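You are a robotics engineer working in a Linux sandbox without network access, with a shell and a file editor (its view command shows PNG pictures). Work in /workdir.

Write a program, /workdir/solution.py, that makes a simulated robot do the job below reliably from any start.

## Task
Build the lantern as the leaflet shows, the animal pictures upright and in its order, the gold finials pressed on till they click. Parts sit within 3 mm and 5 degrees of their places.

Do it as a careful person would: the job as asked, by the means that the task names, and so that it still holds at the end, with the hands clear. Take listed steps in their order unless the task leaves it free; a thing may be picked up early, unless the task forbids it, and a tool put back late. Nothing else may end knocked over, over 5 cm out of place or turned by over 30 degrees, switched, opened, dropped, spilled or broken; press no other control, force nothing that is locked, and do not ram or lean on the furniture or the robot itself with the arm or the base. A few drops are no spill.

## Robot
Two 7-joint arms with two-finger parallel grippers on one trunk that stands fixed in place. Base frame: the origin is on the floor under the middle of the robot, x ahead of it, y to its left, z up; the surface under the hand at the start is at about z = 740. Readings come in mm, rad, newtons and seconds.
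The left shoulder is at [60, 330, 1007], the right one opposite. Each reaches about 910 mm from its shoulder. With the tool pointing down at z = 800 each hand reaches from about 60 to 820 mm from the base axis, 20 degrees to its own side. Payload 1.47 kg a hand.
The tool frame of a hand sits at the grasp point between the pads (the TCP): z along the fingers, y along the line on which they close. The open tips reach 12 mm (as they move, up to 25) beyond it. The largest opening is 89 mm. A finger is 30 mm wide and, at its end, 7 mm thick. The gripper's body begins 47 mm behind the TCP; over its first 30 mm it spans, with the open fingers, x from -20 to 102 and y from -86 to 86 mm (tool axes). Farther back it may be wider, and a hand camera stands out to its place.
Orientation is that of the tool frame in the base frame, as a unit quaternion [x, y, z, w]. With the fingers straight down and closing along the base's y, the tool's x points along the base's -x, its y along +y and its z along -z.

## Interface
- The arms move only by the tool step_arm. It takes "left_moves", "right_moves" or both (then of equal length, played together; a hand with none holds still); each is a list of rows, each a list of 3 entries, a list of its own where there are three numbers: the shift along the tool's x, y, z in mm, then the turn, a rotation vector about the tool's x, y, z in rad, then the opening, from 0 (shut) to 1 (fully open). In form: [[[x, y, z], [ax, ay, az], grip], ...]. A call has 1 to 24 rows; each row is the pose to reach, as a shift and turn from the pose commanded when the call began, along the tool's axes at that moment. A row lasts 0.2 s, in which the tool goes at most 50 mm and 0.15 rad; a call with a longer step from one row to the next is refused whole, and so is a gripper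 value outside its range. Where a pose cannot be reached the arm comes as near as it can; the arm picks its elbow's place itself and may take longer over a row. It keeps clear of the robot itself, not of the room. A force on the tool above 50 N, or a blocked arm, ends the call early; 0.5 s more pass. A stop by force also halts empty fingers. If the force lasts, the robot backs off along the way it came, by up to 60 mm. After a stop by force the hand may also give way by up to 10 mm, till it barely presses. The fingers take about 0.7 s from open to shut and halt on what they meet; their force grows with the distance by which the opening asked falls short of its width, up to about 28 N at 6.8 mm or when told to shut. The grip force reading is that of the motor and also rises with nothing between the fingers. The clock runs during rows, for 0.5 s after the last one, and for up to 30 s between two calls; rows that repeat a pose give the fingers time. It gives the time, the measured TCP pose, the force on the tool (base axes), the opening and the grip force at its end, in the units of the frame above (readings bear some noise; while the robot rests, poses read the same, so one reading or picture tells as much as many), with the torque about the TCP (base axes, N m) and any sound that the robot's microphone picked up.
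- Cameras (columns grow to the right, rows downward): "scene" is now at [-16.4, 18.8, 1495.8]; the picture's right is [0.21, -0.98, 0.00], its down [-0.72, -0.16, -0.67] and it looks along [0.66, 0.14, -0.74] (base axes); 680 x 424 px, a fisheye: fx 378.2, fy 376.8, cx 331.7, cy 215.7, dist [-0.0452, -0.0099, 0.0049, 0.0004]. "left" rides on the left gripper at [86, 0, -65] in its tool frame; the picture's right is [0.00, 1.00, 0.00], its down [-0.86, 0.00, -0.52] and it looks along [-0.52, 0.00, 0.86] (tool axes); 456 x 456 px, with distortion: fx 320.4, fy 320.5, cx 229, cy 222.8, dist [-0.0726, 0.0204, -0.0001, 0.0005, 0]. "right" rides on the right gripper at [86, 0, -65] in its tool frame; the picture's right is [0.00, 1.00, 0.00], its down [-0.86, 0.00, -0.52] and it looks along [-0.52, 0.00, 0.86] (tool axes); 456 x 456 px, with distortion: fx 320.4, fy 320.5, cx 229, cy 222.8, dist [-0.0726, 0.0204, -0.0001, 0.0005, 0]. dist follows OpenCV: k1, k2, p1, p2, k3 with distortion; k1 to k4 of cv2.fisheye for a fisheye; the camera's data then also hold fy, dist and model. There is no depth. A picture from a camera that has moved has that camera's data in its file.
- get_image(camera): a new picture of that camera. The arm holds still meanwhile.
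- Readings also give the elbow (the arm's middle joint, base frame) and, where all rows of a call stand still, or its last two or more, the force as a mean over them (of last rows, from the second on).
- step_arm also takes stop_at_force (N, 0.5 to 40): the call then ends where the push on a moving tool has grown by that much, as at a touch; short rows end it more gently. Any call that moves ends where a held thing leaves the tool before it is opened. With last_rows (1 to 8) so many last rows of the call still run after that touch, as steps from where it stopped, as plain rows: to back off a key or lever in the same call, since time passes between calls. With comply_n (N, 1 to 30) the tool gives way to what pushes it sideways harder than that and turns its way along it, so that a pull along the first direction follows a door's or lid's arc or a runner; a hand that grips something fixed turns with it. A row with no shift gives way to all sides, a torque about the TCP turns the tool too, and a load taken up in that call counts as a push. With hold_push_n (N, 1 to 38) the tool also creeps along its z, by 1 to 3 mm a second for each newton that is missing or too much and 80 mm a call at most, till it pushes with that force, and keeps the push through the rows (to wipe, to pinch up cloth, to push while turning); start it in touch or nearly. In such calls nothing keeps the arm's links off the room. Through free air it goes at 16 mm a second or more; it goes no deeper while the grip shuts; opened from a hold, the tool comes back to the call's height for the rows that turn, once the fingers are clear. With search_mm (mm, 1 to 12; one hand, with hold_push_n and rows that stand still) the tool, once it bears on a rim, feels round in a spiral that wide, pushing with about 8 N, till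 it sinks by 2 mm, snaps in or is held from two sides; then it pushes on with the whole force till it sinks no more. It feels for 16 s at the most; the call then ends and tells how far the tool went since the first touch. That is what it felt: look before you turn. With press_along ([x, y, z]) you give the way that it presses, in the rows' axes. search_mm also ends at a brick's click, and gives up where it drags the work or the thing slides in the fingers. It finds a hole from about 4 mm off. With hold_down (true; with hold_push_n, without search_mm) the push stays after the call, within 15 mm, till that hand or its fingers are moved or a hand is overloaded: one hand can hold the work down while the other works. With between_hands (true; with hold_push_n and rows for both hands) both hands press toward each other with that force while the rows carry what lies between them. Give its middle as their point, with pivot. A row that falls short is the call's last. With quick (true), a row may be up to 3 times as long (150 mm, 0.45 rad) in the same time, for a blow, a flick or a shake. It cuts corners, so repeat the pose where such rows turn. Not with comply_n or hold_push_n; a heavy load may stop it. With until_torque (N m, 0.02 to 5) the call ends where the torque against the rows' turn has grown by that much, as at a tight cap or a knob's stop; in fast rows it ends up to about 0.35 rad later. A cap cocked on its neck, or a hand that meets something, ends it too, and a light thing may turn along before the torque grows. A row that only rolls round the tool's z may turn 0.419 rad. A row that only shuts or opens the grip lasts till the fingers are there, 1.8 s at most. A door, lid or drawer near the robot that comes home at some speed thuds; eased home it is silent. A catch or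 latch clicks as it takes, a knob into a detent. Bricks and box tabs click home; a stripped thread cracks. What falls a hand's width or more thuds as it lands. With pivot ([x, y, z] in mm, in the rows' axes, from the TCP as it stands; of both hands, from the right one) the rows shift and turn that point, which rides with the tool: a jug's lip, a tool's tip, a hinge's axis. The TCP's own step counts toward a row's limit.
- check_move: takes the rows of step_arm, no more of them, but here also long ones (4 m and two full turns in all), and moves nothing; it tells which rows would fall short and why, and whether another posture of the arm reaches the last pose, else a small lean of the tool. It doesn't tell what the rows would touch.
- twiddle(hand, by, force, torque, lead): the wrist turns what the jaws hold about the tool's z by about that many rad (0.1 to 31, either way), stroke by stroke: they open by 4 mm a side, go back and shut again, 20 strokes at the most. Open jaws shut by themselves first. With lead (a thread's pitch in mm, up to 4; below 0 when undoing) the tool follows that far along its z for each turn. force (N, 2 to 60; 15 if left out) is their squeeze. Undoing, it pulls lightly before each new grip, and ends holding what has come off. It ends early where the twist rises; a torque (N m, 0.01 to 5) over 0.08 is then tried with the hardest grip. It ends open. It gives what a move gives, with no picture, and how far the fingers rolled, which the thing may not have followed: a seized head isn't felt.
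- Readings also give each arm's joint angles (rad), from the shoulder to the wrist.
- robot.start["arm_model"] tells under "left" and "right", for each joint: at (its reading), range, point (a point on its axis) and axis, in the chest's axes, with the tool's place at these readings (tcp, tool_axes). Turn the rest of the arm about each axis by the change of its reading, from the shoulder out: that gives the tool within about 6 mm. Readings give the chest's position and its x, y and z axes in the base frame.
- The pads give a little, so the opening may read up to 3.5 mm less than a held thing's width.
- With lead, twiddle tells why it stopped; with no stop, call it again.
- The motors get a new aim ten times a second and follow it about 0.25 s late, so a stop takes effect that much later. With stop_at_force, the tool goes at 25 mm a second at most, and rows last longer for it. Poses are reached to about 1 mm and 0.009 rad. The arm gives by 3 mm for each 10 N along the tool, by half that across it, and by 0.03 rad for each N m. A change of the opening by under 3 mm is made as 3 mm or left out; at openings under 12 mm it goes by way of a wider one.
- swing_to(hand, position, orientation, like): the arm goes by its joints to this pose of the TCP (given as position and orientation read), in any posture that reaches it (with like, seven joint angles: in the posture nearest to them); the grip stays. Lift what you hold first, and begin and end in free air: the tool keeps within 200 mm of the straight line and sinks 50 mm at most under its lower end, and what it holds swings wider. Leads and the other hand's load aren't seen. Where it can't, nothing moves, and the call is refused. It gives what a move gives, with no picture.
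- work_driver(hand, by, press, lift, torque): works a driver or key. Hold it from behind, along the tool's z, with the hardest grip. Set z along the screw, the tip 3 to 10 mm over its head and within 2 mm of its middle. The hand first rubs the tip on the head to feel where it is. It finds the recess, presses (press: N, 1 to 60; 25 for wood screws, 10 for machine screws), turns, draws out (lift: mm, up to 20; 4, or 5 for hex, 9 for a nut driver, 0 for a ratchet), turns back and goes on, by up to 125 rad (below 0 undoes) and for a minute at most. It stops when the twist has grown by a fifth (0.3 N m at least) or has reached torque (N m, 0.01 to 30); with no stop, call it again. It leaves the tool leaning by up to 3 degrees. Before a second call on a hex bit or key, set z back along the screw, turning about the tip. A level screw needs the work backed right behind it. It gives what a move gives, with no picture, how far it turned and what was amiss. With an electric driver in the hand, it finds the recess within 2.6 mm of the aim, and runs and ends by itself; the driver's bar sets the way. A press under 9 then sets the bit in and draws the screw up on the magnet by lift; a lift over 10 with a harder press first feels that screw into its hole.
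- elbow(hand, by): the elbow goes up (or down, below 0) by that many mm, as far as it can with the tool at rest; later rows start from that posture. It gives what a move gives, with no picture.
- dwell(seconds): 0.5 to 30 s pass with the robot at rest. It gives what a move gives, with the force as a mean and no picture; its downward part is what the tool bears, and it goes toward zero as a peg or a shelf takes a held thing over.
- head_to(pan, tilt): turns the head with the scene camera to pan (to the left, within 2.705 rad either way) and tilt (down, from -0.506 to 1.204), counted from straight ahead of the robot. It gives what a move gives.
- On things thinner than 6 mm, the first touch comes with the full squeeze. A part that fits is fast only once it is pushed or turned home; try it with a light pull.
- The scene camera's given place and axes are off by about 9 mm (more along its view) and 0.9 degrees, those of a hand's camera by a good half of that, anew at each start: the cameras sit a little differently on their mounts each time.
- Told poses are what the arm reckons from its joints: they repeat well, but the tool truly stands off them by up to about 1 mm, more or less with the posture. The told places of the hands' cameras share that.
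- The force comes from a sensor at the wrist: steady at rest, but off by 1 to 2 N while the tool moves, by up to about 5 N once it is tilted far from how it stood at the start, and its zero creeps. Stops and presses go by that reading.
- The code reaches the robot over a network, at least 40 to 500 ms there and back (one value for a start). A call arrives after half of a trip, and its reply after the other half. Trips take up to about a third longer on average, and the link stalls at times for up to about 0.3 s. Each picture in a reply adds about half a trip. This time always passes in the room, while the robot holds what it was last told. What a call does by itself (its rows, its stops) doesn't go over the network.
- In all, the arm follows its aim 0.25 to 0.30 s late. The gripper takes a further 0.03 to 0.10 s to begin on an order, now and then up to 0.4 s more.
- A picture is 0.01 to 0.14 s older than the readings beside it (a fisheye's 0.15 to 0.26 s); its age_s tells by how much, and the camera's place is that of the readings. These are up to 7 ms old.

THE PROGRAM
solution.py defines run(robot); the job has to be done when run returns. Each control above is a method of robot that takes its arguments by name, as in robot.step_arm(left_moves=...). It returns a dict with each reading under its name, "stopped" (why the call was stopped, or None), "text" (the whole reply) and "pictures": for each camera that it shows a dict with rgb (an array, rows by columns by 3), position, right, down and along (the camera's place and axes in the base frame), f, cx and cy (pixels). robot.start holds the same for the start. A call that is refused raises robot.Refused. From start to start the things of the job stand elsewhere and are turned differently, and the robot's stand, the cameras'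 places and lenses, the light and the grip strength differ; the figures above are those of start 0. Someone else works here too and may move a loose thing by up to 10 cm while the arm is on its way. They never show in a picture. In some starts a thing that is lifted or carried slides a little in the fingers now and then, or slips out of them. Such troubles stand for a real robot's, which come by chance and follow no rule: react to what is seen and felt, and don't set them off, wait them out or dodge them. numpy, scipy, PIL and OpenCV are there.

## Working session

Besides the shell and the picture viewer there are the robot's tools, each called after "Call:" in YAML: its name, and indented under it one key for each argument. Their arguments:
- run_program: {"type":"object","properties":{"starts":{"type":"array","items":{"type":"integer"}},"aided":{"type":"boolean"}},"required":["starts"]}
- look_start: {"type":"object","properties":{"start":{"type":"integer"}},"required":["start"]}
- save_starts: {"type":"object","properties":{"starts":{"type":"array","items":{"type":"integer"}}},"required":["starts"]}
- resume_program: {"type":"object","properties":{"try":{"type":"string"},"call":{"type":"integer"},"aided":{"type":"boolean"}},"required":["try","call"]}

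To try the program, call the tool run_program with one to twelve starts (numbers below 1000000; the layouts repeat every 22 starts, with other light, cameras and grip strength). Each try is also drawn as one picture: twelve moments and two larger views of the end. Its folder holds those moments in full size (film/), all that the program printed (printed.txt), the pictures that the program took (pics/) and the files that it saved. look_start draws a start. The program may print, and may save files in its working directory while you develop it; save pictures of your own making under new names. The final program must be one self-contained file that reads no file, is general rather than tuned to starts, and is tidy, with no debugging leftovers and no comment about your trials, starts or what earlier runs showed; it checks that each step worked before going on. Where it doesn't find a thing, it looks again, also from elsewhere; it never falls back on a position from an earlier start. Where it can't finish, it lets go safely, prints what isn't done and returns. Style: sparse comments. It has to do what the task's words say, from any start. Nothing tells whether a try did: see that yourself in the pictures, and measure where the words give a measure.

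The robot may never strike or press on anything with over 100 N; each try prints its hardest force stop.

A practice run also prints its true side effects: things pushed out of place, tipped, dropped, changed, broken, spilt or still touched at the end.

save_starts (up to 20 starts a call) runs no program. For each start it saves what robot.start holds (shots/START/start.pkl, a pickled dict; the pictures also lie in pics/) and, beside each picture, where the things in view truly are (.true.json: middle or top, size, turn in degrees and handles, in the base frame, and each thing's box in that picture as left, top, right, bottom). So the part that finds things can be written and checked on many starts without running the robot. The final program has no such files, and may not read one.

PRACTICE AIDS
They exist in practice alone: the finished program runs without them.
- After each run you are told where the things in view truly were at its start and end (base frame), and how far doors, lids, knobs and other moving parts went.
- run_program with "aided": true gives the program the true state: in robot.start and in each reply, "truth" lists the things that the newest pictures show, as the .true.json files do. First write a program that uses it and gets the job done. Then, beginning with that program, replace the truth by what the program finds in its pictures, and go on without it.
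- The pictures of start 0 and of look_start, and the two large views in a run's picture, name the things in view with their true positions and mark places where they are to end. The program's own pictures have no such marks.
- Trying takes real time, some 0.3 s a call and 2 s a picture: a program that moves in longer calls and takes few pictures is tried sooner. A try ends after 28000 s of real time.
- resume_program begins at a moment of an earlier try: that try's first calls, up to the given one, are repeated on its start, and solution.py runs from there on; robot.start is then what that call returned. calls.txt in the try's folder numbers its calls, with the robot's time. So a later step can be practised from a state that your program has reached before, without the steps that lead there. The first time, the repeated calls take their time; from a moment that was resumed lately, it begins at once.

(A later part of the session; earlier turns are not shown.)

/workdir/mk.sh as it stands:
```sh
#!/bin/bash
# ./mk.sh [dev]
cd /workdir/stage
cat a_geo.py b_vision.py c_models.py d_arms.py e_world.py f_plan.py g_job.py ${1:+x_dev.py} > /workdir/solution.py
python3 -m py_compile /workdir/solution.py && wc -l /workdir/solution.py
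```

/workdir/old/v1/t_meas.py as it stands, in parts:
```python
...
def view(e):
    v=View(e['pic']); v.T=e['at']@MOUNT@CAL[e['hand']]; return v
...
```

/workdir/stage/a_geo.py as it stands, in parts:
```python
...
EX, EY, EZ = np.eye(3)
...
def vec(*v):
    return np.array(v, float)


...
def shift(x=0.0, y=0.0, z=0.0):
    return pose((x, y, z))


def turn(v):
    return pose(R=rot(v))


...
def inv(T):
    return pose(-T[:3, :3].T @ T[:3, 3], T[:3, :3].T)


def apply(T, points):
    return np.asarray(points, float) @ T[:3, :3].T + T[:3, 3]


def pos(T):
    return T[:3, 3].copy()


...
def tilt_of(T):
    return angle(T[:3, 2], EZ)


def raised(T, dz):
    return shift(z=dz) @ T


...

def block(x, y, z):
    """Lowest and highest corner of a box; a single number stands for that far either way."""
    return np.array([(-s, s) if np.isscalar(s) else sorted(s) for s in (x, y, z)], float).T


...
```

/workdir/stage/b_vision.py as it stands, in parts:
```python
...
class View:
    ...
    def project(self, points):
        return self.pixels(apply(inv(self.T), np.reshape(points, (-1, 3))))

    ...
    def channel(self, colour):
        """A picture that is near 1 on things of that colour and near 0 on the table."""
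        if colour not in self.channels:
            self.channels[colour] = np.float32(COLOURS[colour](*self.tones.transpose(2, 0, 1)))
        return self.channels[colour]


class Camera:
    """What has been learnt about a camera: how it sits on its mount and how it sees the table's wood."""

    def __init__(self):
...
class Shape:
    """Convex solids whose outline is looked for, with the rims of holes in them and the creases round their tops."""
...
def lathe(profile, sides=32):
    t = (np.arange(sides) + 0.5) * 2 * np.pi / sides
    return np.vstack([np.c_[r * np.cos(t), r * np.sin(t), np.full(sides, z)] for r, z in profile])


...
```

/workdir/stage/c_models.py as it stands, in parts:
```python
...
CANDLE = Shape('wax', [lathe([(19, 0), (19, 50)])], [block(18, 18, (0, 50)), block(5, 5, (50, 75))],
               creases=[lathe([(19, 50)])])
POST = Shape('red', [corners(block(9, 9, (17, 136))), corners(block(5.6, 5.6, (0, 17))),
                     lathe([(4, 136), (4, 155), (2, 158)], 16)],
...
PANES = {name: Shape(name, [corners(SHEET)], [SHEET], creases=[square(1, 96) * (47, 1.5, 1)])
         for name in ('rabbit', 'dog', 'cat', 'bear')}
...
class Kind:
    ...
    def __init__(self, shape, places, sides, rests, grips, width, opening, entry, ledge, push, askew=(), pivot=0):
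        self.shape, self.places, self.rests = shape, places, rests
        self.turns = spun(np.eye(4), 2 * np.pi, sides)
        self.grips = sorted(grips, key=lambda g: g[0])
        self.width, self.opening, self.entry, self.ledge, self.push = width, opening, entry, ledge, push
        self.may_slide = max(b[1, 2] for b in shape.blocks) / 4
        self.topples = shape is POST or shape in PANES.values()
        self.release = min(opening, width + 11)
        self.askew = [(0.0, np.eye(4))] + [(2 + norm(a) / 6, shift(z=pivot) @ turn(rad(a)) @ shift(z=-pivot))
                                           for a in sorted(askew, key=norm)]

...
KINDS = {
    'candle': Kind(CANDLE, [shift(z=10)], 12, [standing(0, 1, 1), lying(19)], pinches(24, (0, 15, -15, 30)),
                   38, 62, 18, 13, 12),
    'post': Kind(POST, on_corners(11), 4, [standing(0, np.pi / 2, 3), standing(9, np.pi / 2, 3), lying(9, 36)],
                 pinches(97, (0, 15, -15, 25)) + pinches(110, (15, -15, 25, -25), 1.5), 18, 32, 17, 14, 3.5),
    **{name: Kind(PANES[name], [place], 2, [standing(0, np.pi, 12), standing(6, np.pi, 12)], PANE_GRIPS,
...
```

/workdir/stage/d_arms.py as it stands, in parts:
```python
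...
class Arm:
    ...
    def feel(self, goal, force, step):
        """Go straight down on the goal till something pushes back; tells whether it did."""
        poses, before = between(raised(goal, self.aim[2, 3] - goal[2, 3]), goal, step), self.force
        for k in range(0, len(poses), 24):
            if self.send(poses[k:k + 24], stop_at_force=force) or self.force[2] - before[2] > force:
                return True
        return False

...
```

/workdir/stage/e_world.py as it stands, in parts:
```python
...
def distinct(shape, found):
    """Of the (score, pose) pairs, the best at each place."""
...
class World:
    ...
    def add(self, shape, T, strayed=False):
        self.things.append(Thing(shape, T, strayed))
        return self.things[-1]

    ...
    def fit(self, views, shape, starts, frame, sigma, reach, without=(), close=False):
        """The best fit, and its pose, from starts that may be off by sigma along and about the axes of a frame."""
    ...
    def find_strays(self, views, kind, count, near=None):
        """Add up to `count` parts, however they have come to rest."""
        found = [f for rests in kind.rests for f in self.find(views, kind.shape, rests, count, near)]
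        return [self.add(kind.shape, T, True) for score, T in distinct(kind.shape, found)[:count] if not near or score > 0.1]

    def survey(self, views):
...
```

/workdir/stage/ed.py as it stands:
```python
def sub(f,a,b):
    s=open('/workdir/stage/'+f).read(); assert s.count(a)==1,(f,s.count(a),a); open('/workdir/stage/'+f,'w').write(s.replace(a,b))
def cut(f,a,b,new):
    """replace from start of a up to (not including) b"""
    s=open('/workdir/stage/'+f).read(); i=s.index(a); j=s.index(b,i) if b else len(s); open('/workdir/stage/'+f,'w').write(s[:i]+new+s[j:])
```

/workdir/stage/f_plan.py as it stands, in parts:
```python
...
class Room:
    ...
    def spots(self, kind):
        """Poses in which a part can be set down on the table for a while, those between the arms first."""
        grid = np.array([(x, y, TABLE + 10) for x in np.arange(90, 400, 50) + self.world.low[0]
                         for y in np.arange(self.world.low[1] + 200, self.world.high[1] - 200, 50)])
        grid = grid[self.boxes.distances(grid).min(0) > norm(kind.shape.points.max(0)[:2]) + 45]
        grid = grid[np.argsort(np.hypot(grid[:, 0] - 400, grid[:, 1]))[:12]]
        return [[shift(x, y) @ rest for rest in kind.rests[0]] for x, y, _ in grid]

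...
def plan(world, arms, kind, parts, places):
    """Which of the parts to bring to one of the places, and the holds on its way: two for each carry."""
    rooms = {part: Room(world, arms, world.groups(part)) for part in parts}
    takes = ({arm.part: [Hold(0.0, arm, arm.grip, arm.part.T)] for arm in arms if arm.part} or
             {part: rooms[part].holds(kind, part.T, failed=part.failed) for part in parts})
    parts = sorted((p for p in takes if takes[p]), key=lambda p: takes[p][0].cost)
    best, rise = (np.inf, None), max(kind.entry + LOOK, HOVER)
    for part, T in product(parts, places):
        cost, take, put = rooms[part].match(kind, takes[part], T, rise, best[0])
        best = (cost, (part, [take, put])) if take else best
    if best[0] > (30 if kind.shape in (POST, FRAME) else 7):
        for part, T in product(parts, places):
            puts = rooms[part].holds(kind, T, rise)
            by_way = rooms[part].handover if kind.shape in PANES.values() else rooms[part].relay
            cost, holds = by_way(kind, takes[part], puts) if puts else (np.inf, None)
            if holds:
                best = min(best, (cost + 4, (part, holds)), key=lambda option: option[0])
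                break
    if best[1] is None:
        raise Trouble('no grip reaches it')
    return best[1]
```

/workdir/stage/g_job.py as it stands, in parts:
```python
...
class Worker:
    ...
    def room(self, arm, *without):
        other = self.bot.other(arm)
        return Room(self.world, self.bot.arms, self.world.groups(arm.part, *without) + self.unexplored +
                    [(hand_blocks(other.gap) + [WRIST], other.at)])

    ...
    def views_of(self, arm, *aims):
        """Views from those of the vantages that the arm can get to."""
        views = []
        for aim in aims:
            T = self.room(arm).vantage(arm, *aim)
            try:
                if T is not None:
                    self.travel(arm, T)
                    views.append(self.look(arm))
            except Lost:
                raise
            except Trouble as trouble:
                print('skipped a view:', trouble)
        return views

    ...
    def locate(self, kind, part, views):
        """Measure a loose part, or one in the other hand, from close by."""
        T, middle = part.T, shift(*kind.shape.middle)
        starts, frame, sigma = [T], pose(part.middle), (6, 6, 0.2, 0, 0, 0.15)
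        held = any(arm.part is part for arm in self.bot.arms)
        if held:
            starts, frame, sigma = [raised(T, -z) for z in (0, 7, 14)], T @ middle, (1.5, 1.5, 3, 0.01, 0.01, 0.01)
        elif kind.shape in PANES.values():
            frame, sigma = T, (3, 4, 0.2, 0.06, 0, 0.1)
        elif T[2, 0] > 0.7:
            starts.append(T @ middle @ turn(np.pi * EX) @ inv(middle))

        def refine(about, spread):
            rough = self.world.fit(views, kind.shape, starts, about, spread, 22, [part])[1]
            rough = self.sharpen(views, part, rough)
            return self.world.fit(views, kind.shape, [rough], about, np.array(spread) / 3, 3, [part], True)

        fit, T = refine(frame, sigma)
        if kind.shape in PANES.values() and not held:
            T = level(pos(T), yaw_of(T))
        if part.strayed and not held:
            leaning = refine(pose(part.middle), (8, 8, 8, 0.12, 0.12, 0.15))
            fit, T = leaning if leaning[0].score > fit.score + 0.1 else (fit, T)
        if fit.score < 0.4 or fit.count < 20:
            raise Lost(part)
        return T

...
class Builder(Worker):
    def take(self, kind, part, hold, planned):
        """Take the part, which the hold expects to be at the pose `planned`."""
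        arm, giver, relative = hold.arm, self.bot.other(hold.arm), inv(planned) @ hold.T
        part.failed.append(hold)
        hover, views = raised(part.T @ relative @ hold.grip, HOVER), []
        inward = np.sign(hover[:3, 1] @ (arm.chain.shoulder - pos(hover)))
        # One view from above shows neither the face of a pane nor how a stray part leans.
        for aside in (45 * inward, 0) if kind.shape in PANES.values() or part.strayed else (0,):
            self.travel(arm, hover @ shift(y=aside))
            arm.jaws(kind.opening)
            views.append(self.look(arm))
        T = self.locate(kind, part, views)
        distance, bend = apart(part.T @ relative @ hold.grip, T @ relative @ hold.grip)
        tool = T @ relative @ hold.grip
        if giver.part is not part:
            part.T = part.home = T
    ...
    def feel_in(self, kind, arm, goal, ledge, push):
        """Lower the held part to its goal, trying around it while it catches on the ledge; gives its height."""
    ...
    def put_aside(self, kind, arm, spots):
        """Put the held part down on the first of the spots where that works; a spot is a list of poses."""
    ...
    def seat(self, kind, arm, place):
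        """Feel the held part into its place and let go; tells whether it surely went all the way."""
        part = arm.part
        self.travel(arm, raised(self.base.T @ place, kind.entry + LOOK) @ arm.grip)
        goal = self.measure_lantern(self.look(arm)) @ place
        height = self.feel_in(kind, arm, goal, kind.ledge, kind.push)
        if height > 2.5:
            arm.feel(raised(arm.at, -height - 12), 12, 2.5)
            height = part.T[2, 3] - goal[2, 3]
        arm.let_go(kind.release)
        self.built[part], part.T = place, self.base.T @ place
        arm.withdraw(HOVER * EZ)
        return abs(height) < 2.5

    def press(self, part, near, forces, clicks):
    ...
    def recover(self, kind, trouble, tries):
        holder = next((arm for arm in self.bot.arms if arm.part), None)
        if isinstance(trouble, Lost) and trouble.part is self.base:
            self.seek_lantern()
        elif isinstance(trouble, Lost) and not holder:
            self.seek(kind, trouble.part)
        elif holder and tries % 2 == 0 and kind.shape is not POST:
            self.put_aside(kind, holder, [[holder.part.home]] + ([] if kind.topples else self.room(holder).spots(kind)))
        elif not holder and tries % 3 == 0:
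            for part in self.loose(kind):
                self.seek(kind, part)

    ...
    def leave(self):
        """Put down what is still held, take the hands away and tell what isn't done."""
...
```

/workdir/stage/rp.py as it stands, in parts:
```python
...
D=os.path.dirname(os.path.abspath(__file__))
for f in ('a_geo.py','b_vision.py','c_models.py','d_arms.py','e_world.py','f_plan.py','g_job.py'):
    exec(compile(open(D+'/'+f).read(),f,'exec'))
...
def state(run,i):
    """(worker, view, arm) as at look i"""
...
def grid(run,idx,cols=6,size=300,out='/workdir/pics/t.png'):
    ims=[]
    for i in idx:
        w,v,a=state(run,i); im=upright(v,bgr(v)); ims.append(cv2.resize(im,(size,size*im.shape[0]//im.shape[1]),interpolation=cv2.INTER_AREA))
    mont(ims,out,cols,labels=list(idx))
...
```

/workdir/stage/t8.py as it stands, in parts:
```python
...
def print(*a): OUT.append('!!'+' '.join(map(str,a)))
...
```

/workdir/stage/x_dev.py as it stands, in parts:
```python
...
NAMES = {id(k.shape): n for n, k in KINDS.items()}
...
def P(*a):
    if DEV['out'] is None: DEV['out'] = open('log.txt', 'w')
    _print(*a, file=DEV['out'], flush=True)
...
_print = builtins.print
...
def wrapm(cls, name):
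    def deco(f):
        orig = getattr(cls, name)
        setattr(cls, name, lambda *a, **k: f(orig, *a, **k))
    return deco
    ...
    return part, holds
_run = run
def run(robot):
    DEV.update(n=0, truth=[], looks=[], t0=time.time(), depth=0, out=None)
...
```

```bash
cd /workdir && for d in runs/036*; do echo "#### $d"; awk '/^PLAN/{p=1} p' $d/log.txt | grep -v '^   \|LANTERN\|^ look\|FIT shows' | cut -c1-170; done
```

```text
#### runs/036_start0
PLAN candle [666. 199.] -> [540. 200.] ['l0:0.0', 'l0:0.2'] 0s call 66 real 127
 FIT refine candle 0.82 120 moved [-0.3  0.3  0. ] deg [ 0.   0.  -0.7] swell 0.16 ERR [-0.4  0.6  0. ]
 FIT refine candle 0.78 144 moved [0.4 0.  0. ] deg [0.  0.  0.2] swell -0.02 ERR [-0.   0.6  0. ]
DROPPED candle [317.5  77.3 798.2]
!! candle: it went astray
 find candle [('0.16', 278, 89)]
 find candle [('0.69', 295, 114)]
STAND UP candle [279.4  94.8 759. ]
 FIT refine candle 0.07 21 moved [-2.8 -9.2  0. ] deg [ 8.7 -0.   0. ] swell 0.00 ERR [23.6 65.6 13. ]
 FIT refine candle 0.36 93 moved [-0.4 -0.3  0. ] deg [1.7 0.  0. ] swell -0.01 ERR [22.  57.5 13. ]
 FIT refine candle 0.08 25 moved [-0.8 -3.7 11.5] deg [16.3  1.9 -0.4] swell 0.04 ERR [25.6 71.1 24.5]
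 FIT refine candle 0.42 113 moved [-1.  -0.3 -0.9] deg [1.6 0.9 0.2] swell -0.01 ERR [23.4 69.3 23.6]
!! candle: it went astray
 find candle [('0.21', 260, 39)]
 find candle [('0.61', 264, 56)]
STAND UP candle [257.5  32.2 759. ]
 FIT refine candle 0.80 241 moved [-1.  -0.8  0.1] deg [-0.5  0.  -0. ] swell 0.55 ERR [ 3.5 11.4 13.1]
 FIT refine candle 0.61 251 moved [ 0.  -0.2  0. ] deg [-0.2  0.  -0. ] swell 0.19 ERR [ 3.6 11.6 13.1]
 FIT refine candle 0.94 281 moved [-1.  -1.1 -0.3] deg [ 0.7 -5.4 -4.5] swell 0.32 ERR [ 3.5 11.1 12.7]
 FIT refine candle 0.81 303 moved [0. 0. 0.] deg [-0.   0.1 -0. ] swell 0.24 ERR [ 3.5 11.1 12.7]
 FIT refine candle 0.71 100 moved [-0.3  1.3 -2.6] deg [-0.1  0.1 -0. ] swell 0.02 ERR [ 0.7 -0.   0.3]
 FIT refine candle 0.68 121 moved [-0.  -0.  -0.1] deg [0. 0. 0.] swell -0.02 ERR [0.7 0.4 0.2]
STOOD UP
PLAN candle [400.   1.] -> [540. 200.] ['r4:0.0', 'r4:0.0', 'l0:0.0', 'l0:0.2'] 1s call 133 real 241
 LOWER candle from 36 short 1.3 off [1.3 0.4]
 FIT refine candle 0.86 126 moved [-0.7  0.7  0. ] deg [ 0.   0.  -1.7] swell 0.11 ERR [ 0.3 -0.3  0. ]
 FIT refine candle 0.90 165 moved [ 0.4 -0.  -0. ] deg [0. 0. 0.] swell -0.07 ERR [ 0.3 -0.3  0. ]
 LOWER candle from 34 short -0.1 off [ 0.9 -0.4]
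PLAN post [707. 292.] -> [592. 252.] ['l0:0.0', 'l0:0.0'] 1s call 163 real 298
 FIT refine post 0.90 120 moved [-0.3 -0.8 -0. ] deg [ 0.   0.  -0.1] swell -0.56 ERR [-0.3 -0.7 -0. ]
 FIT refine post 0.90 146 moved [ 0.1 -0.5 -0. ] deg [ 0.   0.  -1.6] swell -0.29 ERR [-0.2 -1.2 -0. ]
DROPPED post [312.7  54.7 826.5]
!! post: it went astray
 find post [('0.07', 397, 44)]
 find post [('0.05', 393, 45)]
 find post [('0.67', 311, 36)]
STAND UP post [389.4  40.4 749. ]
 FIT refine post 0.83 401 moved [ 1.9  0.3 -0.1] deg [-0.1  0.  -0. ] swell 0.12 ERR [ 2.3 -0.3 -0.1]
 FIT refine post 0.66 398 moved [ 0.4 -0.1 -0. ] deg [-0.3  0.  -0. ] swell 0.07 ERR [ 2.3 -0.4 -0.1]
 FIT refine post 0.87 421 moved [ 1.9 -0.1 -0.7] deg [ 0.  -0.5 -3.5] swell 0.12 ERR [ 2.3 -0.7 -0.7]
 FIT refine post 0.74 429 moved [-0.2 -0.2  0.8] deg [-0.2 -0.7 -0.2] swell 0.07 ERR [ 2.1 -0.5  0.1]
 FIT refine post 0.85 128 moved [-0.5 -0.1 -2.9] deg [-0.1 -0.2  0. ] swell -0.33 ERR [ 0.3 -0.4 -0.9]
 FIT refine post 0.94 159 moved [-0.  -0.1  0.3] deg [ 0.  -0.1  0. ] swell -0.18 ERR [ 0.3 -0.5 -0.6]
STOOD UP
PLAN post [399.  -1.] -> [488. 148.] ['r8:0.0', 'r8:0.0'] 0s call 211 real 387
 LOWER post from 33 short -0.3 off [0.2 0.2]
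PLAN post [702. 342.] -> [592. 252.] ['l0:0.0', 'l0:0.0'] 0s call 224 real 416
 FIT refine post 0.96 128 moved [-0.  -0.9 -0. ] deg [ 0.   0.  -0.2] swell -0.62 ERR [ 0.5  0.  -0. ]
 FIT refine post 0.88 142 moved [ 0.1 -0.3 -0. ] deg [ 0.   0.  -0.2] swell -0.32 ERR [ 0.5 -0.3 -0. ]
DROPPED post [342.   71.9 827.8]
!! post: it went astray
 find post [('0.12', 293, 10)]
 find post [('0.10', 345, 64)]
 find post [('0.59', 355, 68)]
STAND UP post [298.4  13.3 749. ]
 FIT refine post 0.82 418 moved [-1.  -0.3  0.2] deg [-0.1 -0.  -0. ] swell 0.28 ERR [-0.6 -1.   0.2]
 FIT refine post 0.64 413 moved [-0.2 -0.4  0. ] deg [0.3 0.  0. ] swell 0.19 ERR [-0.4 -1.1  0.2]
 FIT refine post 0.87 423 moved [-0.4 -0.7  0.2] deg [-0.1 -0.6  5.9] swell 0.05 ERR [ 0.  -1.4  0.2]
 FIT refine post 0.75 433 moved [ 0.2 -0.1  0.8] deg [ 0.1 -0.6  0.5] swell 0.06 ERR [-0.  -1.1  0.9]
 FIT refine post 0.89 139 moved [-0.3 -1.7 -4.6] deg [0.1 0.6 0.3] swell 0.02 ERR [-0.  -2.5 -2.7]
 FIT refine post 0.87 145 moved [-0.2 -0.1  0.2] deg [-0. -0.  0.] swell -0.11 ERR [ 0.2 -2.6 -2.5]
STOOD UP
PLAN post [401.  -2.] -> [592. 252.] ['r8:0.0', 'r8:0.0', 'l0:0.0', 'l0:0.0'] 0s call 273 real 508
 LOWER post from 36 short -2.7 off [ 0.6 -0.3]
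 FIT refine post 0.91 146 moved [ 1.5 -0.1 -0. ] deg [0.  0.  0.6] swell -0.57 ERR [-0.5 -0.1 -0. ]
 FIT refine post 0.88 171 moved [-0.1 -0.1  0. ] deg [0.  0.  0.1] swell -0.13 ERR [-0.5 -0.2 -0. ]
 LOWER post from 34 short 14.5 off [-0.  -0.4]
 SLID False [14.5 19.5] ERR [-0.3  0.6  0.1]
 MISSED [0. 0.] next [1.2 0. ]
 LOWER post from 14 short -0.2 off [-0.   0.4]
PLAN post [698. 392.] -> [592. 148.] ['l0:0.0', 'l0:0.0'] 0s call 308 real 591
 FIT refine post 0.96 128 moved [-0.2 -0.8 -0. ] deg [ 0.   0.  -0.3] swell -0.63 ERR [-0.3 -0.1 -0. ]
 FIT refine post 0.89 145 moved [ 0.  -0.5 -0. ] deg [ 0.   0.  -0.2] swell -0.33 ERR [-0.3 -0.3 -0. ]
 LOWER post from 33 short -0.3 off [-0.  -0.2]
PLAN post [693. 441.] -> [488. 252.] ['l0:0.0', 'l0:0.0'] 0s call 329 real 631
 FIT refine post 0.95 143 moved [-0.2 -0.9 -0. ] deg [ 0.   0.  -0.5] swell -0.56 ERR [ 0.2 -0.5 -0. ]
 FIT refine post 0.92 165 moved [ 0.1 -0.6 -0. ] deg [ 0.  0. -0.] swell -0.29 ERR [ 0.2 -0.7 -0. ]
 LOWER post from 33 short 15.5 off [ 0.5 -1.1]
 SLID False [12.  19.6] ERR [-0.6  0.  -0.3]
 MISSED [0. 0.] next [1.2 0. ]
 LOWER post from 15 short 14.8 off [-1.4  0.5]
PLAN rail [476. -92.] -> [488. 200.] ['l0:0.0', 'l0:0.0'] 1s call 355 real 682
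 FIT refine rail 0.84 159 moved [-6.3 -1.  -0. ] deg [0.  0.  0.5] swell -0.37 ERR [-5.6  0.1 -0. ]
 FIT refine rail 0.87 193 moved [-0.5  0.  -0. ] deg [ 0.   0.  -0.2] swell -0.05 ERR [-0.5  0.4 -0. ]
DROPPED rail [324.  138.2 781.4]
!! rail: it went astray
 find rail [('0.18', 331, 143)]
 find rail [('0.42', 322, 130)]
STAND UP rail [326.4 139.6 746. ]
 FIT refine rail 0.90 319 moved [ 0.2  0.  -0.2] deg [ 0.  -0.1 -0. ] swell -0.76 ERR [-0.4 -0.3 -0.2]
 FIT refine rail 0.82 412 moved [ 0. -0. -0.] deg [ 0.  -0.1 -0. ] swell -0.49 ERR [-0.2  0.  -0.2]
 FIT refine rail 0.91 305 moved [ 0.4  0.2 -1.6] deg [-1.4 -0.3 -0.6] swell -0.30 ERR [-0.3 -0.1 -1.6]
 FIT refine rail 0.86 510 moved [ 0.  -0.3  0.5] deg [-0.3  0.1  1. ] swell -0.25 ERR [-0.1 -0.  -1.1]
 FIT refine rail 1.00 141 moved [-1.2  0.2 -0.5] deg [-0.1 -0.1  0. ] swell -0.52 ERR [-0.1  0.3 -0.7]
 FIT refine rail 0.98 140 moved [-0.1 -0.1 -0. ] deg [ 0.  0. -0.] swell -0.05 ERR [-0.1  0.2 -0.7]
STOOD UP
PLAN rail [459.  -0.] -> [488. 200.] ['l6:0.0', 'l6:0.0'] 0s call 404 real 781
 LOWER rail from 36 short 0.2 off [ 1.  -0.3]
RAIL DOWN
!! rail: again
PLAN rail [ 476. -203.] -> [488. 200.] ['l0:0.0', 'l0:0.0'] 1s call 415 real 807
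 FIT refine rail 0.84 159 moved [ 6.6 -0.6 -0. ] deg [0. 0. 0.] swell -0.64 ERR [ 6.1 -1.3 -0. ]
 FIT refine rail 0.87 185 moved [ 0.5  0.  -0. ] deg [ 0.   0.  -0.5] swell -0.20 ERR [ 1.1 -0.4 -0. ]
DROPPED rail [327.1 197.1 788.4]
!! rail: it went astray
 find rail [('0.16', 333, 203)]
 find rail [('0.33', 322, 191)]
STAND UP rail [328.8 200.  746. ]
 FIT refine rail 0.78 268 moved [ 0.4  0.8 -0.1] deg [0.  0.2 0. ] swell -0.79 ERR [ 0.2 -0.2 -0.1]
 FIT refine rail 0.81 404 moved [-0.1 -0.2 -0. ] deg [ 0.  -0.2 -0. ] swell -0.55 ERR [ 0.3 -0.1 -0.1]
 FIT refine rail 0.80 277 moved [ 0.6  0.9 -0.9] deg [-2.   0.1 -0.5] swell -0.57 ERR [ 0.3 -0.  -0.9]
 FIT refine rail 0.85 500 moved [ 0.1 -0.1  0. ] deg [-0.3 -0.1  0.9] swell -0.33 ERR [ 0.5 -0.1 -0.8]
 FIT refine rail 0.93 118 moved [-0.8  0.7 -1. ] deg [-0.1 -0.1 -0.2] swell -0.45 ERR [-1.1  0.5 -0.5]
 FIT refine rail 0.97 140 moved [-0.1 -0.1  0.2] deg [ 0. -0.  0.] swell -0.03 ERR [-0.8  0.3 -0.3]
STOOD UP
PLAN rail [459.   1.] -> [488. 200.] ['l6:0.0', 'l6:0.0'] 0s call 468 real 906
 LOWER rail from 35 short -0.5 off [ 0.8 -0.6]
RAIL DOWN
!! not built in: 4 x rail
END real 939 calls 482
#### runs/036_start17
PLAN candle [315. -26.] -> [540.  50.] ['r0:0.0', 'r0:0.2'] 0s call 64 real 119
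 FIT refine candle 0.92 128 moved [-0.5  0.4 -0. ] deg [ 0.   0.  -6.4] swell -0.04 ERR [-0.3  0.1 -0. ]
 FIT refine candle 0.85 148 moved [ 0.2 -0.  -0. ] deg [ 0.   0.  -0.2] swell -0.07 ERR [-0.  0. -0.]
DROPPED candle [322.4  19.6 797.6]
!! candle: it went astray
 find candle [('0.76', 317, 46)]
 find candle [('0.14', 339, 60)]
PLAN candle [317.  46.] -> [540.  50.] ['r0:0.0', 'r0:0.2'] 0s call 88 real 168
 FIT refine candle 0.86 243 moved [-0.4 -0.4 -0. ] deg [ 0.   0.  -2.3] swell 0.06 ERR [ 0.4  0.5 -0. ]
 FIT refine candle 0.86 306 moved [ 0.1 -0.1 -0. ] deg [0.  0.  0.1] swell -0.17 ERR [ 0.6  0.4 -0. ]
 FIT refine candle 0.93 259 moved [-0.6 -0.3 -0.1] deg [0.5 1.3 0.2] swell 0.14 ERR [ 0.2  0.6 -0.1]
 FIT refine candle 0.93 323 moved [-0.3  0.1 -0.6] deg [-0.  -0.5 -0. ] swell 0.06 ERR [-0.1  0.7 -0.6]
 LOWER candle from 33 short -0.6 off [0.8 0.6]
PLAN post [679. 122.] -> [592. 102.] ['l0:0.0', 'l0:0.0'] 1s call 113 real 212
 FIT refine post 0.94 121 moved [-0.3 -0.8 -0. ] deg [0.  0.  0.1] swell -0.33 ERR [ 0.1  0.8 -0. ]
 FIT refine post 0.88 137 moved [ 0.  -0.4 -0. ] deg [0.  0.  0.1] swell -0.18 ERR [ 0.1  0.4 -0. ]
DROPPED post [346.6  20.3 825.9]
!! post: it went astray
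 find post []
 find post []
 find post [('0.61', 346, 3)]
STAND UP post [298.6  65.9 749. ]
 FIT refine post 0.84 396 moved [-0.7  1.1  0.2] deg [0.1 0.  0. ] swell -0.47 ERR [-0.   0.9  0.2]
 FIT refine post 0.59 365 moved [-0.2  0.2  0. ] deg [-0.1  0.  -0. ] swell -0.09 ERR [-0.2  1.1  0.2]
 FIT refine post 0.90 422 moved [-0.5  1.1  0.5] deg [ 0.  -1.2 -2.3] swell -0.43 ERR [0.1 1.  0.5]
 FIT refine post 0.69 355 moved [-0.2 -0.1  0.8] deg [-0.1 -0.3 -1.1] swell -0.10 ERR [-0.1  0.9  1.3]
 FIT refine post 0.85 110 moved [ 0.2 -2.5 -4.6] deg [ 0.1  0.6 -0.2] swell -0.11 ERR [-0.2 -1.2 -3. ]
 FIT refine post 0.87 134 moved [ 0.1  0.  -0. ] deg [ 0. -0.  0.] swell -0.08 ERR [-0.5 -1.6 -3. ]
STOOD UP
PLAN post [399.  -4.] -> [592.  -2.] ['r8:0.0', 'r8:0.0'] 0s call 164 real 303
 LOWER post from 33 short 12.0 off [-0.6  0.3]
 PRESS post right height -0.6 clicks 0
PLAN post [684. 171.] -> [592. 102.] ['l0:0.0', 'l0:0.0'] 0s call 188 real 356
 FIT refine post 0.97 125 moved [-0.2 -1.1 -0. ] deg [ 0.   0.  -0.3] swell -0.38 ERR [-0.2  0.3 -0. ]
 FIT refine post 0.89 140 moved [-0.  -0.4 -0. ] deg [ 0.   0.  -0.1] swell -0.23 ERR [-0.2 -0.1 -0. ]
!! post: it went astray
 find post [('0.08', 323, 110)]
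 find post [('0.08', 322, 107)]
 find post [('0.69', 311, 25)]
STAND UP post [322.5 103.1 749. ]
 FIT refine post 0.82 389 moved [0.5 1.2 0.1] deg [0.2 0.  0. ] swell 0.04 ERR [0.  1.4 0.1]
 FIT refine post 0.65 390 moved [-0.   0.4  0. ] deg [0. 0. 0.] swell 0.03 ERR [-0.   1.4  0.1]
 FIT refine post 0.92 434 moved [0.8 0.7 1. ] deg [ 0.1 -0.9 -3.8] swell -0.51 ERR [0.3 0.8 1. ]
 FIT refine post 0.78 435 moved [-0.   0.   0.5] deg [-0.1 -0.5 -0.2] swell -0.23 ERR [0.3 0.9 1.5]
 FIT refine post 0.91 124 moved [-0.1 -7.5 -3.1] deg [-0.2  0.2 -0.1] swell -0.63 ERR [1.  1.5 2.8]
 FIT refine post 0.85 147 moved [-0.1 -0.2 -0.1] deg [ 0.1  0.  -0. ] swell -0.28 ERR [0.9 0.9 2.7]
STOOD UP
PLAN post [400. -10.] -> [488. 102.] ['r8:0.0', 'r8:0.0'] 0s call 233 real 440
 LOWER post from 33 short 2.5 off [0.3 0.2]
PLAN post [689. 221.] -> [593. 102.] ['l0:0.0', 'l0:0.0'] 0s call 246 real 473
 FIT refine post 0.96 125 moved [-0.3 -1.3 -0. ] deg [ 0.   0.  -0.2] swell -0.40 ERR [ 0.4 -0.1 -0. ]
 FIT refine post 0.88 138 moved [-0.  -0.4 -0. ] deg [ 0.   0.  -0.2] swell -0.23 ERR [ 0.4 -0.5 -0. ]
 LOWER post from 33 short 16.3 off [ 0.7 -0.8]
 SLID False [10.4 16.4] ERR [-0.9  1.1 -0.1]
 MISSED [0. 0.] next [1.2 0. ]
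 LOWER post from 16 short 15.3 off [-1.2  0. ]
 MISSED [1.2 0. ] next [-1.2  0. ]
 LOWER post from 15 short -0.3 off [-0.2 -0.3]
PLAN post [693. 271.] -> [488.  -1.] ['l0:0.0', 'l0:0.0'] 0s call 274 real 531
 FIT refine post 0.96 138 moved [-0.1 -1.  -0. ] deg [ 0.   0.  -0.1] swell -0.37 ERR [ 0.2 -0.1 -0. ]
 FIT refine post 0.89 153 moved [ 0.  -0.3 -0. ] deg [ 0.  0. -0.] swell -0.17 ERR [ 0.2 -0.4 -0. ]
 LOWER post from 33 short 14.4 off [-0.9  0.3]
PLAN rail [ 377. -322.] -> [488.  51.] ['r0:0.0', 'r0:0.0'] 1s call 296 real 581
 FIT refine rail 0.83 151 moved [ 2.  -6.9 -0. ] deg [0.  0.  0.2] swell -0.47 ERR [ 3.  -6.9 -0. ]
 FIT refine rail 0.93 197 moved [-0.   0.1 -0. ] deg [0.  0.  0.1] swell -0.22 ERR [ 0.5 -0.1 -0. ]
DROPPED rail [326.6 -13.5 782.2]
!! rail: it went astray
 find rail [('0.24', 325, -6)]
 find rail [('0.55', 324, -22)]
STAND UP rail [326.4 -11.2 746. ]
 FIT refine rail 0.90 303 moved [-0.1 -0.  -0.1] deg [ 0.  -0.3 -0. ] swell -0.60 ERR [ 0.3 -0.3 -0.1]
 FIT refine rail 0.86 425 moved [-0.  -0.1 -0. ] deg [0.  0.2 0. ] swell -0.53 ERR [ 0.4  0.1 -0.2]
 FIT refine rail 0.89 291 moved [ 0.1  0.  -0.8] deg [-0.6 -0.1  0.5] swell -0.36 ERR [ 0.4 -0.2 -0.8]
 FIT refine rail 0.88 529 moved [-0.  -0.2 -0.2] deg [-0.6  0.1  0. ] swell -0.26 ERR [ 0.5  0.  -0.9]
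 FIT refine rail 0.99 158 moved [ 0.6  0.6 -2. ] deg [-0.1  0.2 -0.1] swell -0.65 ERR [ 0.9  0.6 -1.8]
 FIT refine rail 0.97 164 moved [-0.2  0.2 -0.1] deg [-0. -0. -0.] swell -0.09 ERR [ 1.4  0.5 -1.9]
STOOD UP
PLAN rail [401.   1.] -> [488.  51.] ['l6:0.0', 'l6:0.0'] 0s call 346 real 690
 LOWER rail from 36 short -1.5 off [ 0.2 -0.2]
RAIL DOWN
!! rail: again
PLAN rail [ 453. -237.] -> [488.  51.] ['l0:0.0', 'l0:0.0'] 0s call 357 real 719
 FIT refine rail 0.75 141 moved [-4.1  4.5 -0. ] deg [ 0.   0.  -0.1] swell -0.15 ERR [-3.   4.5 -0. ]
 FIT refine rail 0.93 188 moved [-0.5  0.3 -0. ] deg [0.  0.  0.3] swell -0.02 ERR [ 0.4  0.8 -0. ]
DROPPED rail [532.1 400.  789.1]
!! rail: it went astray
 find rail [('0.56', 524, 407)]
 find rail [('0.14', 515, 417)]
PLAN rail [ 444. -117.] -> [488.  51.] ['l0:0.0', 'l0:0.0'] 0s call 381 real 759
 FIT refine rail 0.82 154 moved [ 6.  -2.3 -0. ] deg [0.  0.  0.1] swell -0.47 ERR [ 6.7 -2.6 -0. ]
 FIT refine rail 0.99 200 moved [ 0.3 -0.2 -0. ] deg [ 0.   0.  -0.2] swell -0.10 ERR [ 0.8  0.  -0. ]
 LOWER rail from 36 short -0.0 off [ 0.3 -0.6]
RAIL DOWN
!! not built in: 4 x rail
END real 801 calls 402
```

```bash
cd /workdir/stage && grep -n "look\|STAND\|DROPPED" ../runs/036_start0/log.txt | sed -n 14,40p; python3 - <<'EOF'
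from rp import *
grid('036_start0',range(16,28),cols=4,size=400)
EOF
```

```text
44: look 13 right call 54
46: look 14 right call 57
48: look 15 right call 60
50: look 16 right call 63
52: look 17 right call 66
75: look 18 left call 74
87:DROPPED candle [317.5  77.3 798.2]
92: look 19 left call 89
94: look 20 left call 92
97:STAND UP candle [279.4  94.8 759. ]
100: look 21 left call 96
102: look 22 left call 99
111: look 23 left call 104
113: look 24 left call 107
116:STAND UP candle [257.5  32.2 759. ]
120: look 25 left call 112
122: look 26 left call 115
137: look 27 right call 127
162: look 28 left call 148
171: look 29 left call 156
179: look 30 left call 163
187: look 31 left call 169
199:DROPPED post [312.7  54.7 826.5]
204: look 32 left call 184
206: look 33 left call 187
210:STAND UP post [389.4  40.4 749. ]
213: look 34 left call 191
```

View /workdir/pics/t.png

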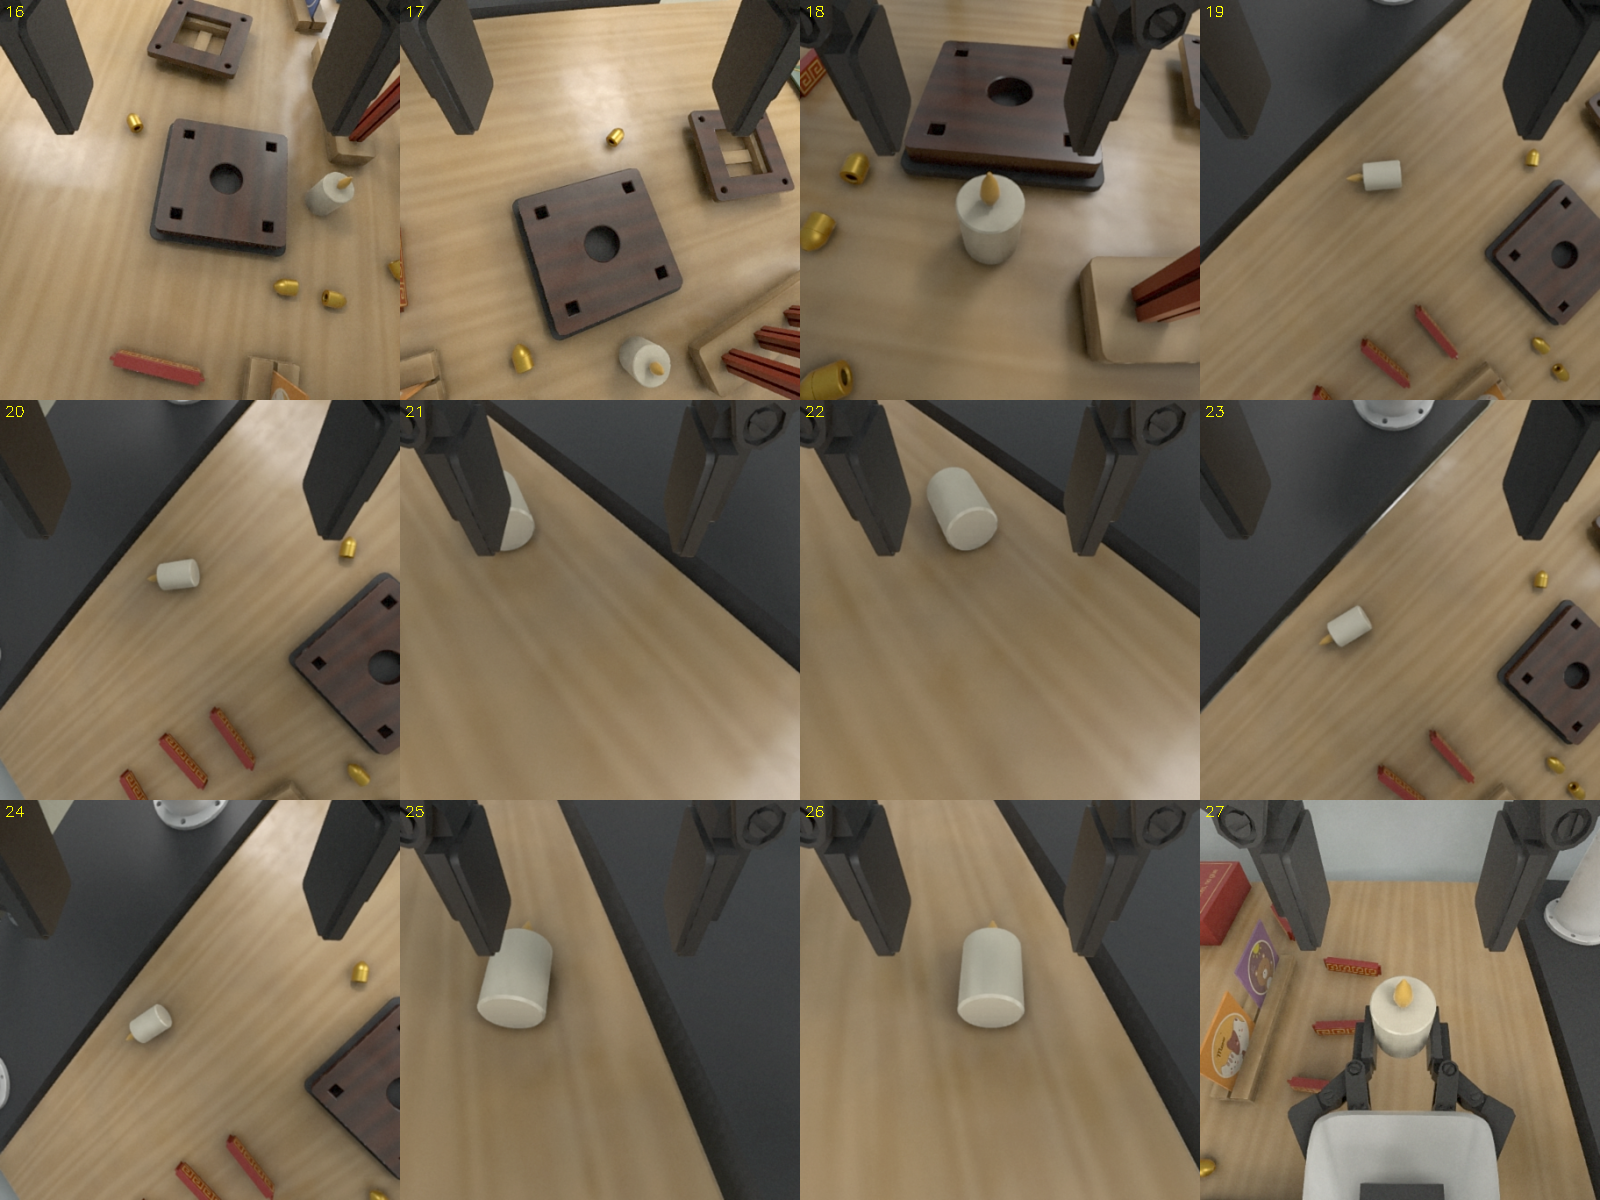

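```bash
cd /workdir/stage && cat > /tmp/e3.py <<'EOF'
from ed import *
sub('a_geo.py','''def block(x, y, z):''','''def end_for_end(T, middle):
    return T @ shift(*middle) @ turn(np.pi * EX) @ shift(*-middle)


def block(x, y, z):''')
sub('b_vision.py','''        return self.channels[colour]
''','''        return self.channels[colour]

    def shade(self, colour, points):
        """How much of that colour shows at the points."""
        return cv2.remap(self.channel(colour), np.float32(self.project(points))[None], None, cv2.INTER_LINEAR).mean()
''')
sub('e_world.py','''        return [self.add(kind.shape, T, True) for score, T in distinct(kind.shape, found)[:count] if not near or score > 0.1]
''','''        found = [T for score, T in distinct(kind.shape, found)[:count] if not near or score > 0.1]
        # Only its flame tells which way round a lying candle is.
        if kind.shape is CANDLE and found and tilt_of(found[0]) > 1:
            found = [max((found[0], end_for_end(found[0], CANDLE.middle)),
                         key=lambda T: sum(view.shade('gold', apply(T, FLAME)) for view in views))]
        return [self.add(kind.shape, T, True) for T in found]
''')
sub('c_models.py','''POST = Shape(''','''FLAME = lathe([(2, 56), (2, 60), (1, 64)], 4)
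POST = Shape(''')
sub('g_job.py','''        elif T[2, 0] > 0.7:
            starts.append(T @ middle @ turn(np.pi * EX) @ inv(middle))
''','''        elif T[2, 0] > 0.7 and kind.shape is not CANDLE:
            starts.append(end_for_end(T, kind.shape.middle))
''')
EOF
PYTHONPATH=. python3 /tmp/e3.py; python3 - <<'EOF'
from rp import *
for idx in ((19,20),(23,24)):
    w,v,a=state('036_start0',idx[1]); views=[state('036_start0',i)[1] for i in idx]
    p=w.world.find_strays(views,KINDS['candle'],1,(vec(280,80,0),160))[0]
    for T in (p.T,end_for_end(p.T,CANDLE.middle)):
        print(pos(T),T[:3,2],[[round(float(v.shade(c,apply(T,FLAME))),2) for v in views] for c in('gold','rabbit','cat')])
EOF
```

```text
[295.2 114.2 759. ] [-0.6 -0.8  0. ] [[0.36, 0.16], [0.64, 0.31], [0.33, 0.13]]
[263.6  75.5 759. ] [ 0.6  0.8 -0. ] [[0.0, 0.0], [0.0, 0.0], [0.0, 0.0]]
[264.1  56.3 759. ] [-0.3 -1.   0. ] [[0.34, 0.12], [0.58, 0.24], [0.3, 0.09]]
[250.9   8.  759. ] [ 0.3  1.  -0. ] [[0.0, 0.0], [0.0, 0.0], [0.0, 0.0]]
```

```bash
cd /workdir/stage && cat > /tmp/e4.py <<'EOF'
from ed import *
f='g_job.py'
sub(f,"""        height = self.feel_in(kind, arm, goal, kind.ledge, kind.push)
        if height > 2.5:
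            arm.feel(raised(arm.at, -height - 12), 12, 2.5)
            height = part.T[2, 3] - goal[2, 3]
""","""        try:
            height = self.feel_in(kind, arm, goal, kind.ledge, kind.push)
            if height > 2.5:
                arm.feel(raised(arm.at, -height - 12), 12, 2.5)
                height = part.T[2, 3] - goal[2, 3]
        except Lost:
            print('it slipped out over its place')
            height = np.inf
""")
sub(f,"""        elif holder and tries % 2 == 0 and kind.shape is not POST:
            self.put_aside(kind, holder, [[holder.part.home]] + ([] if kind.topples else self.room(holder).spots(kind)))
""","""        elif holder and tries % (4 if kind.shape is POST else 2) == 0:
            self.put_aside(kind, holder, [[holder.part.home]] + ([] if kind.thin else self.room(holder).spots(kind)))
""")
sub('c_models.py',"        self.topples = shape is POST or shape in PANES.values()\n","        self.thin = shape in PANES.values()\n")
sub(f,"elif kind.shape in PANES.values():\n            frame","elif kind.thin:\n            frame")
sub(f,"if kind.shape in PANES.values() and not held:","if kind.thin and not held:")
sub(f,"if kind.shape in PANES.values() or part.strayed","if kind.thin or part.strayed")
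sub(f,"            if kind.shape in PANES.values():\n                self.travel","            if kind.thin:\n                self.travel")
sub('f_plan.py',"handover if kind.shape in PANES.values() else","handover if kind.thin else")
sub(f,"""    except Trouble as trouble:
        print('giving up:', trouble)
    builder.leave()""","""    except Exception as error:
        print('giving up:', error)
    builder.leave()""")
sub(f,"leaning[0].score > fit.score + 0.1","leaning[0].score > fit.score + 0.18")
sub('x_dev.py',"_run = run\n","""@wrapm(Builder, 'build')
def _(orig, s):
    try: return orig(s)
    except Trouble: raise
    except Exception: P(traceback.format_exc()); _print('EXCEPTION'); raise
@wrapm(Builder, 'stand_up')
def _(orig, s, kind, part):
    P('!! stand up', NAMES[id(kind.shape)], part.middle); return orig(s, kind, part)
_run = run
""")
EOF
PYTHONPATH=. python3 /tmp/e4.py; cd .. && ./mk.sh dev && cp stage/*.py old/v4/
```

```text
1941 /workdir/solution.py
```

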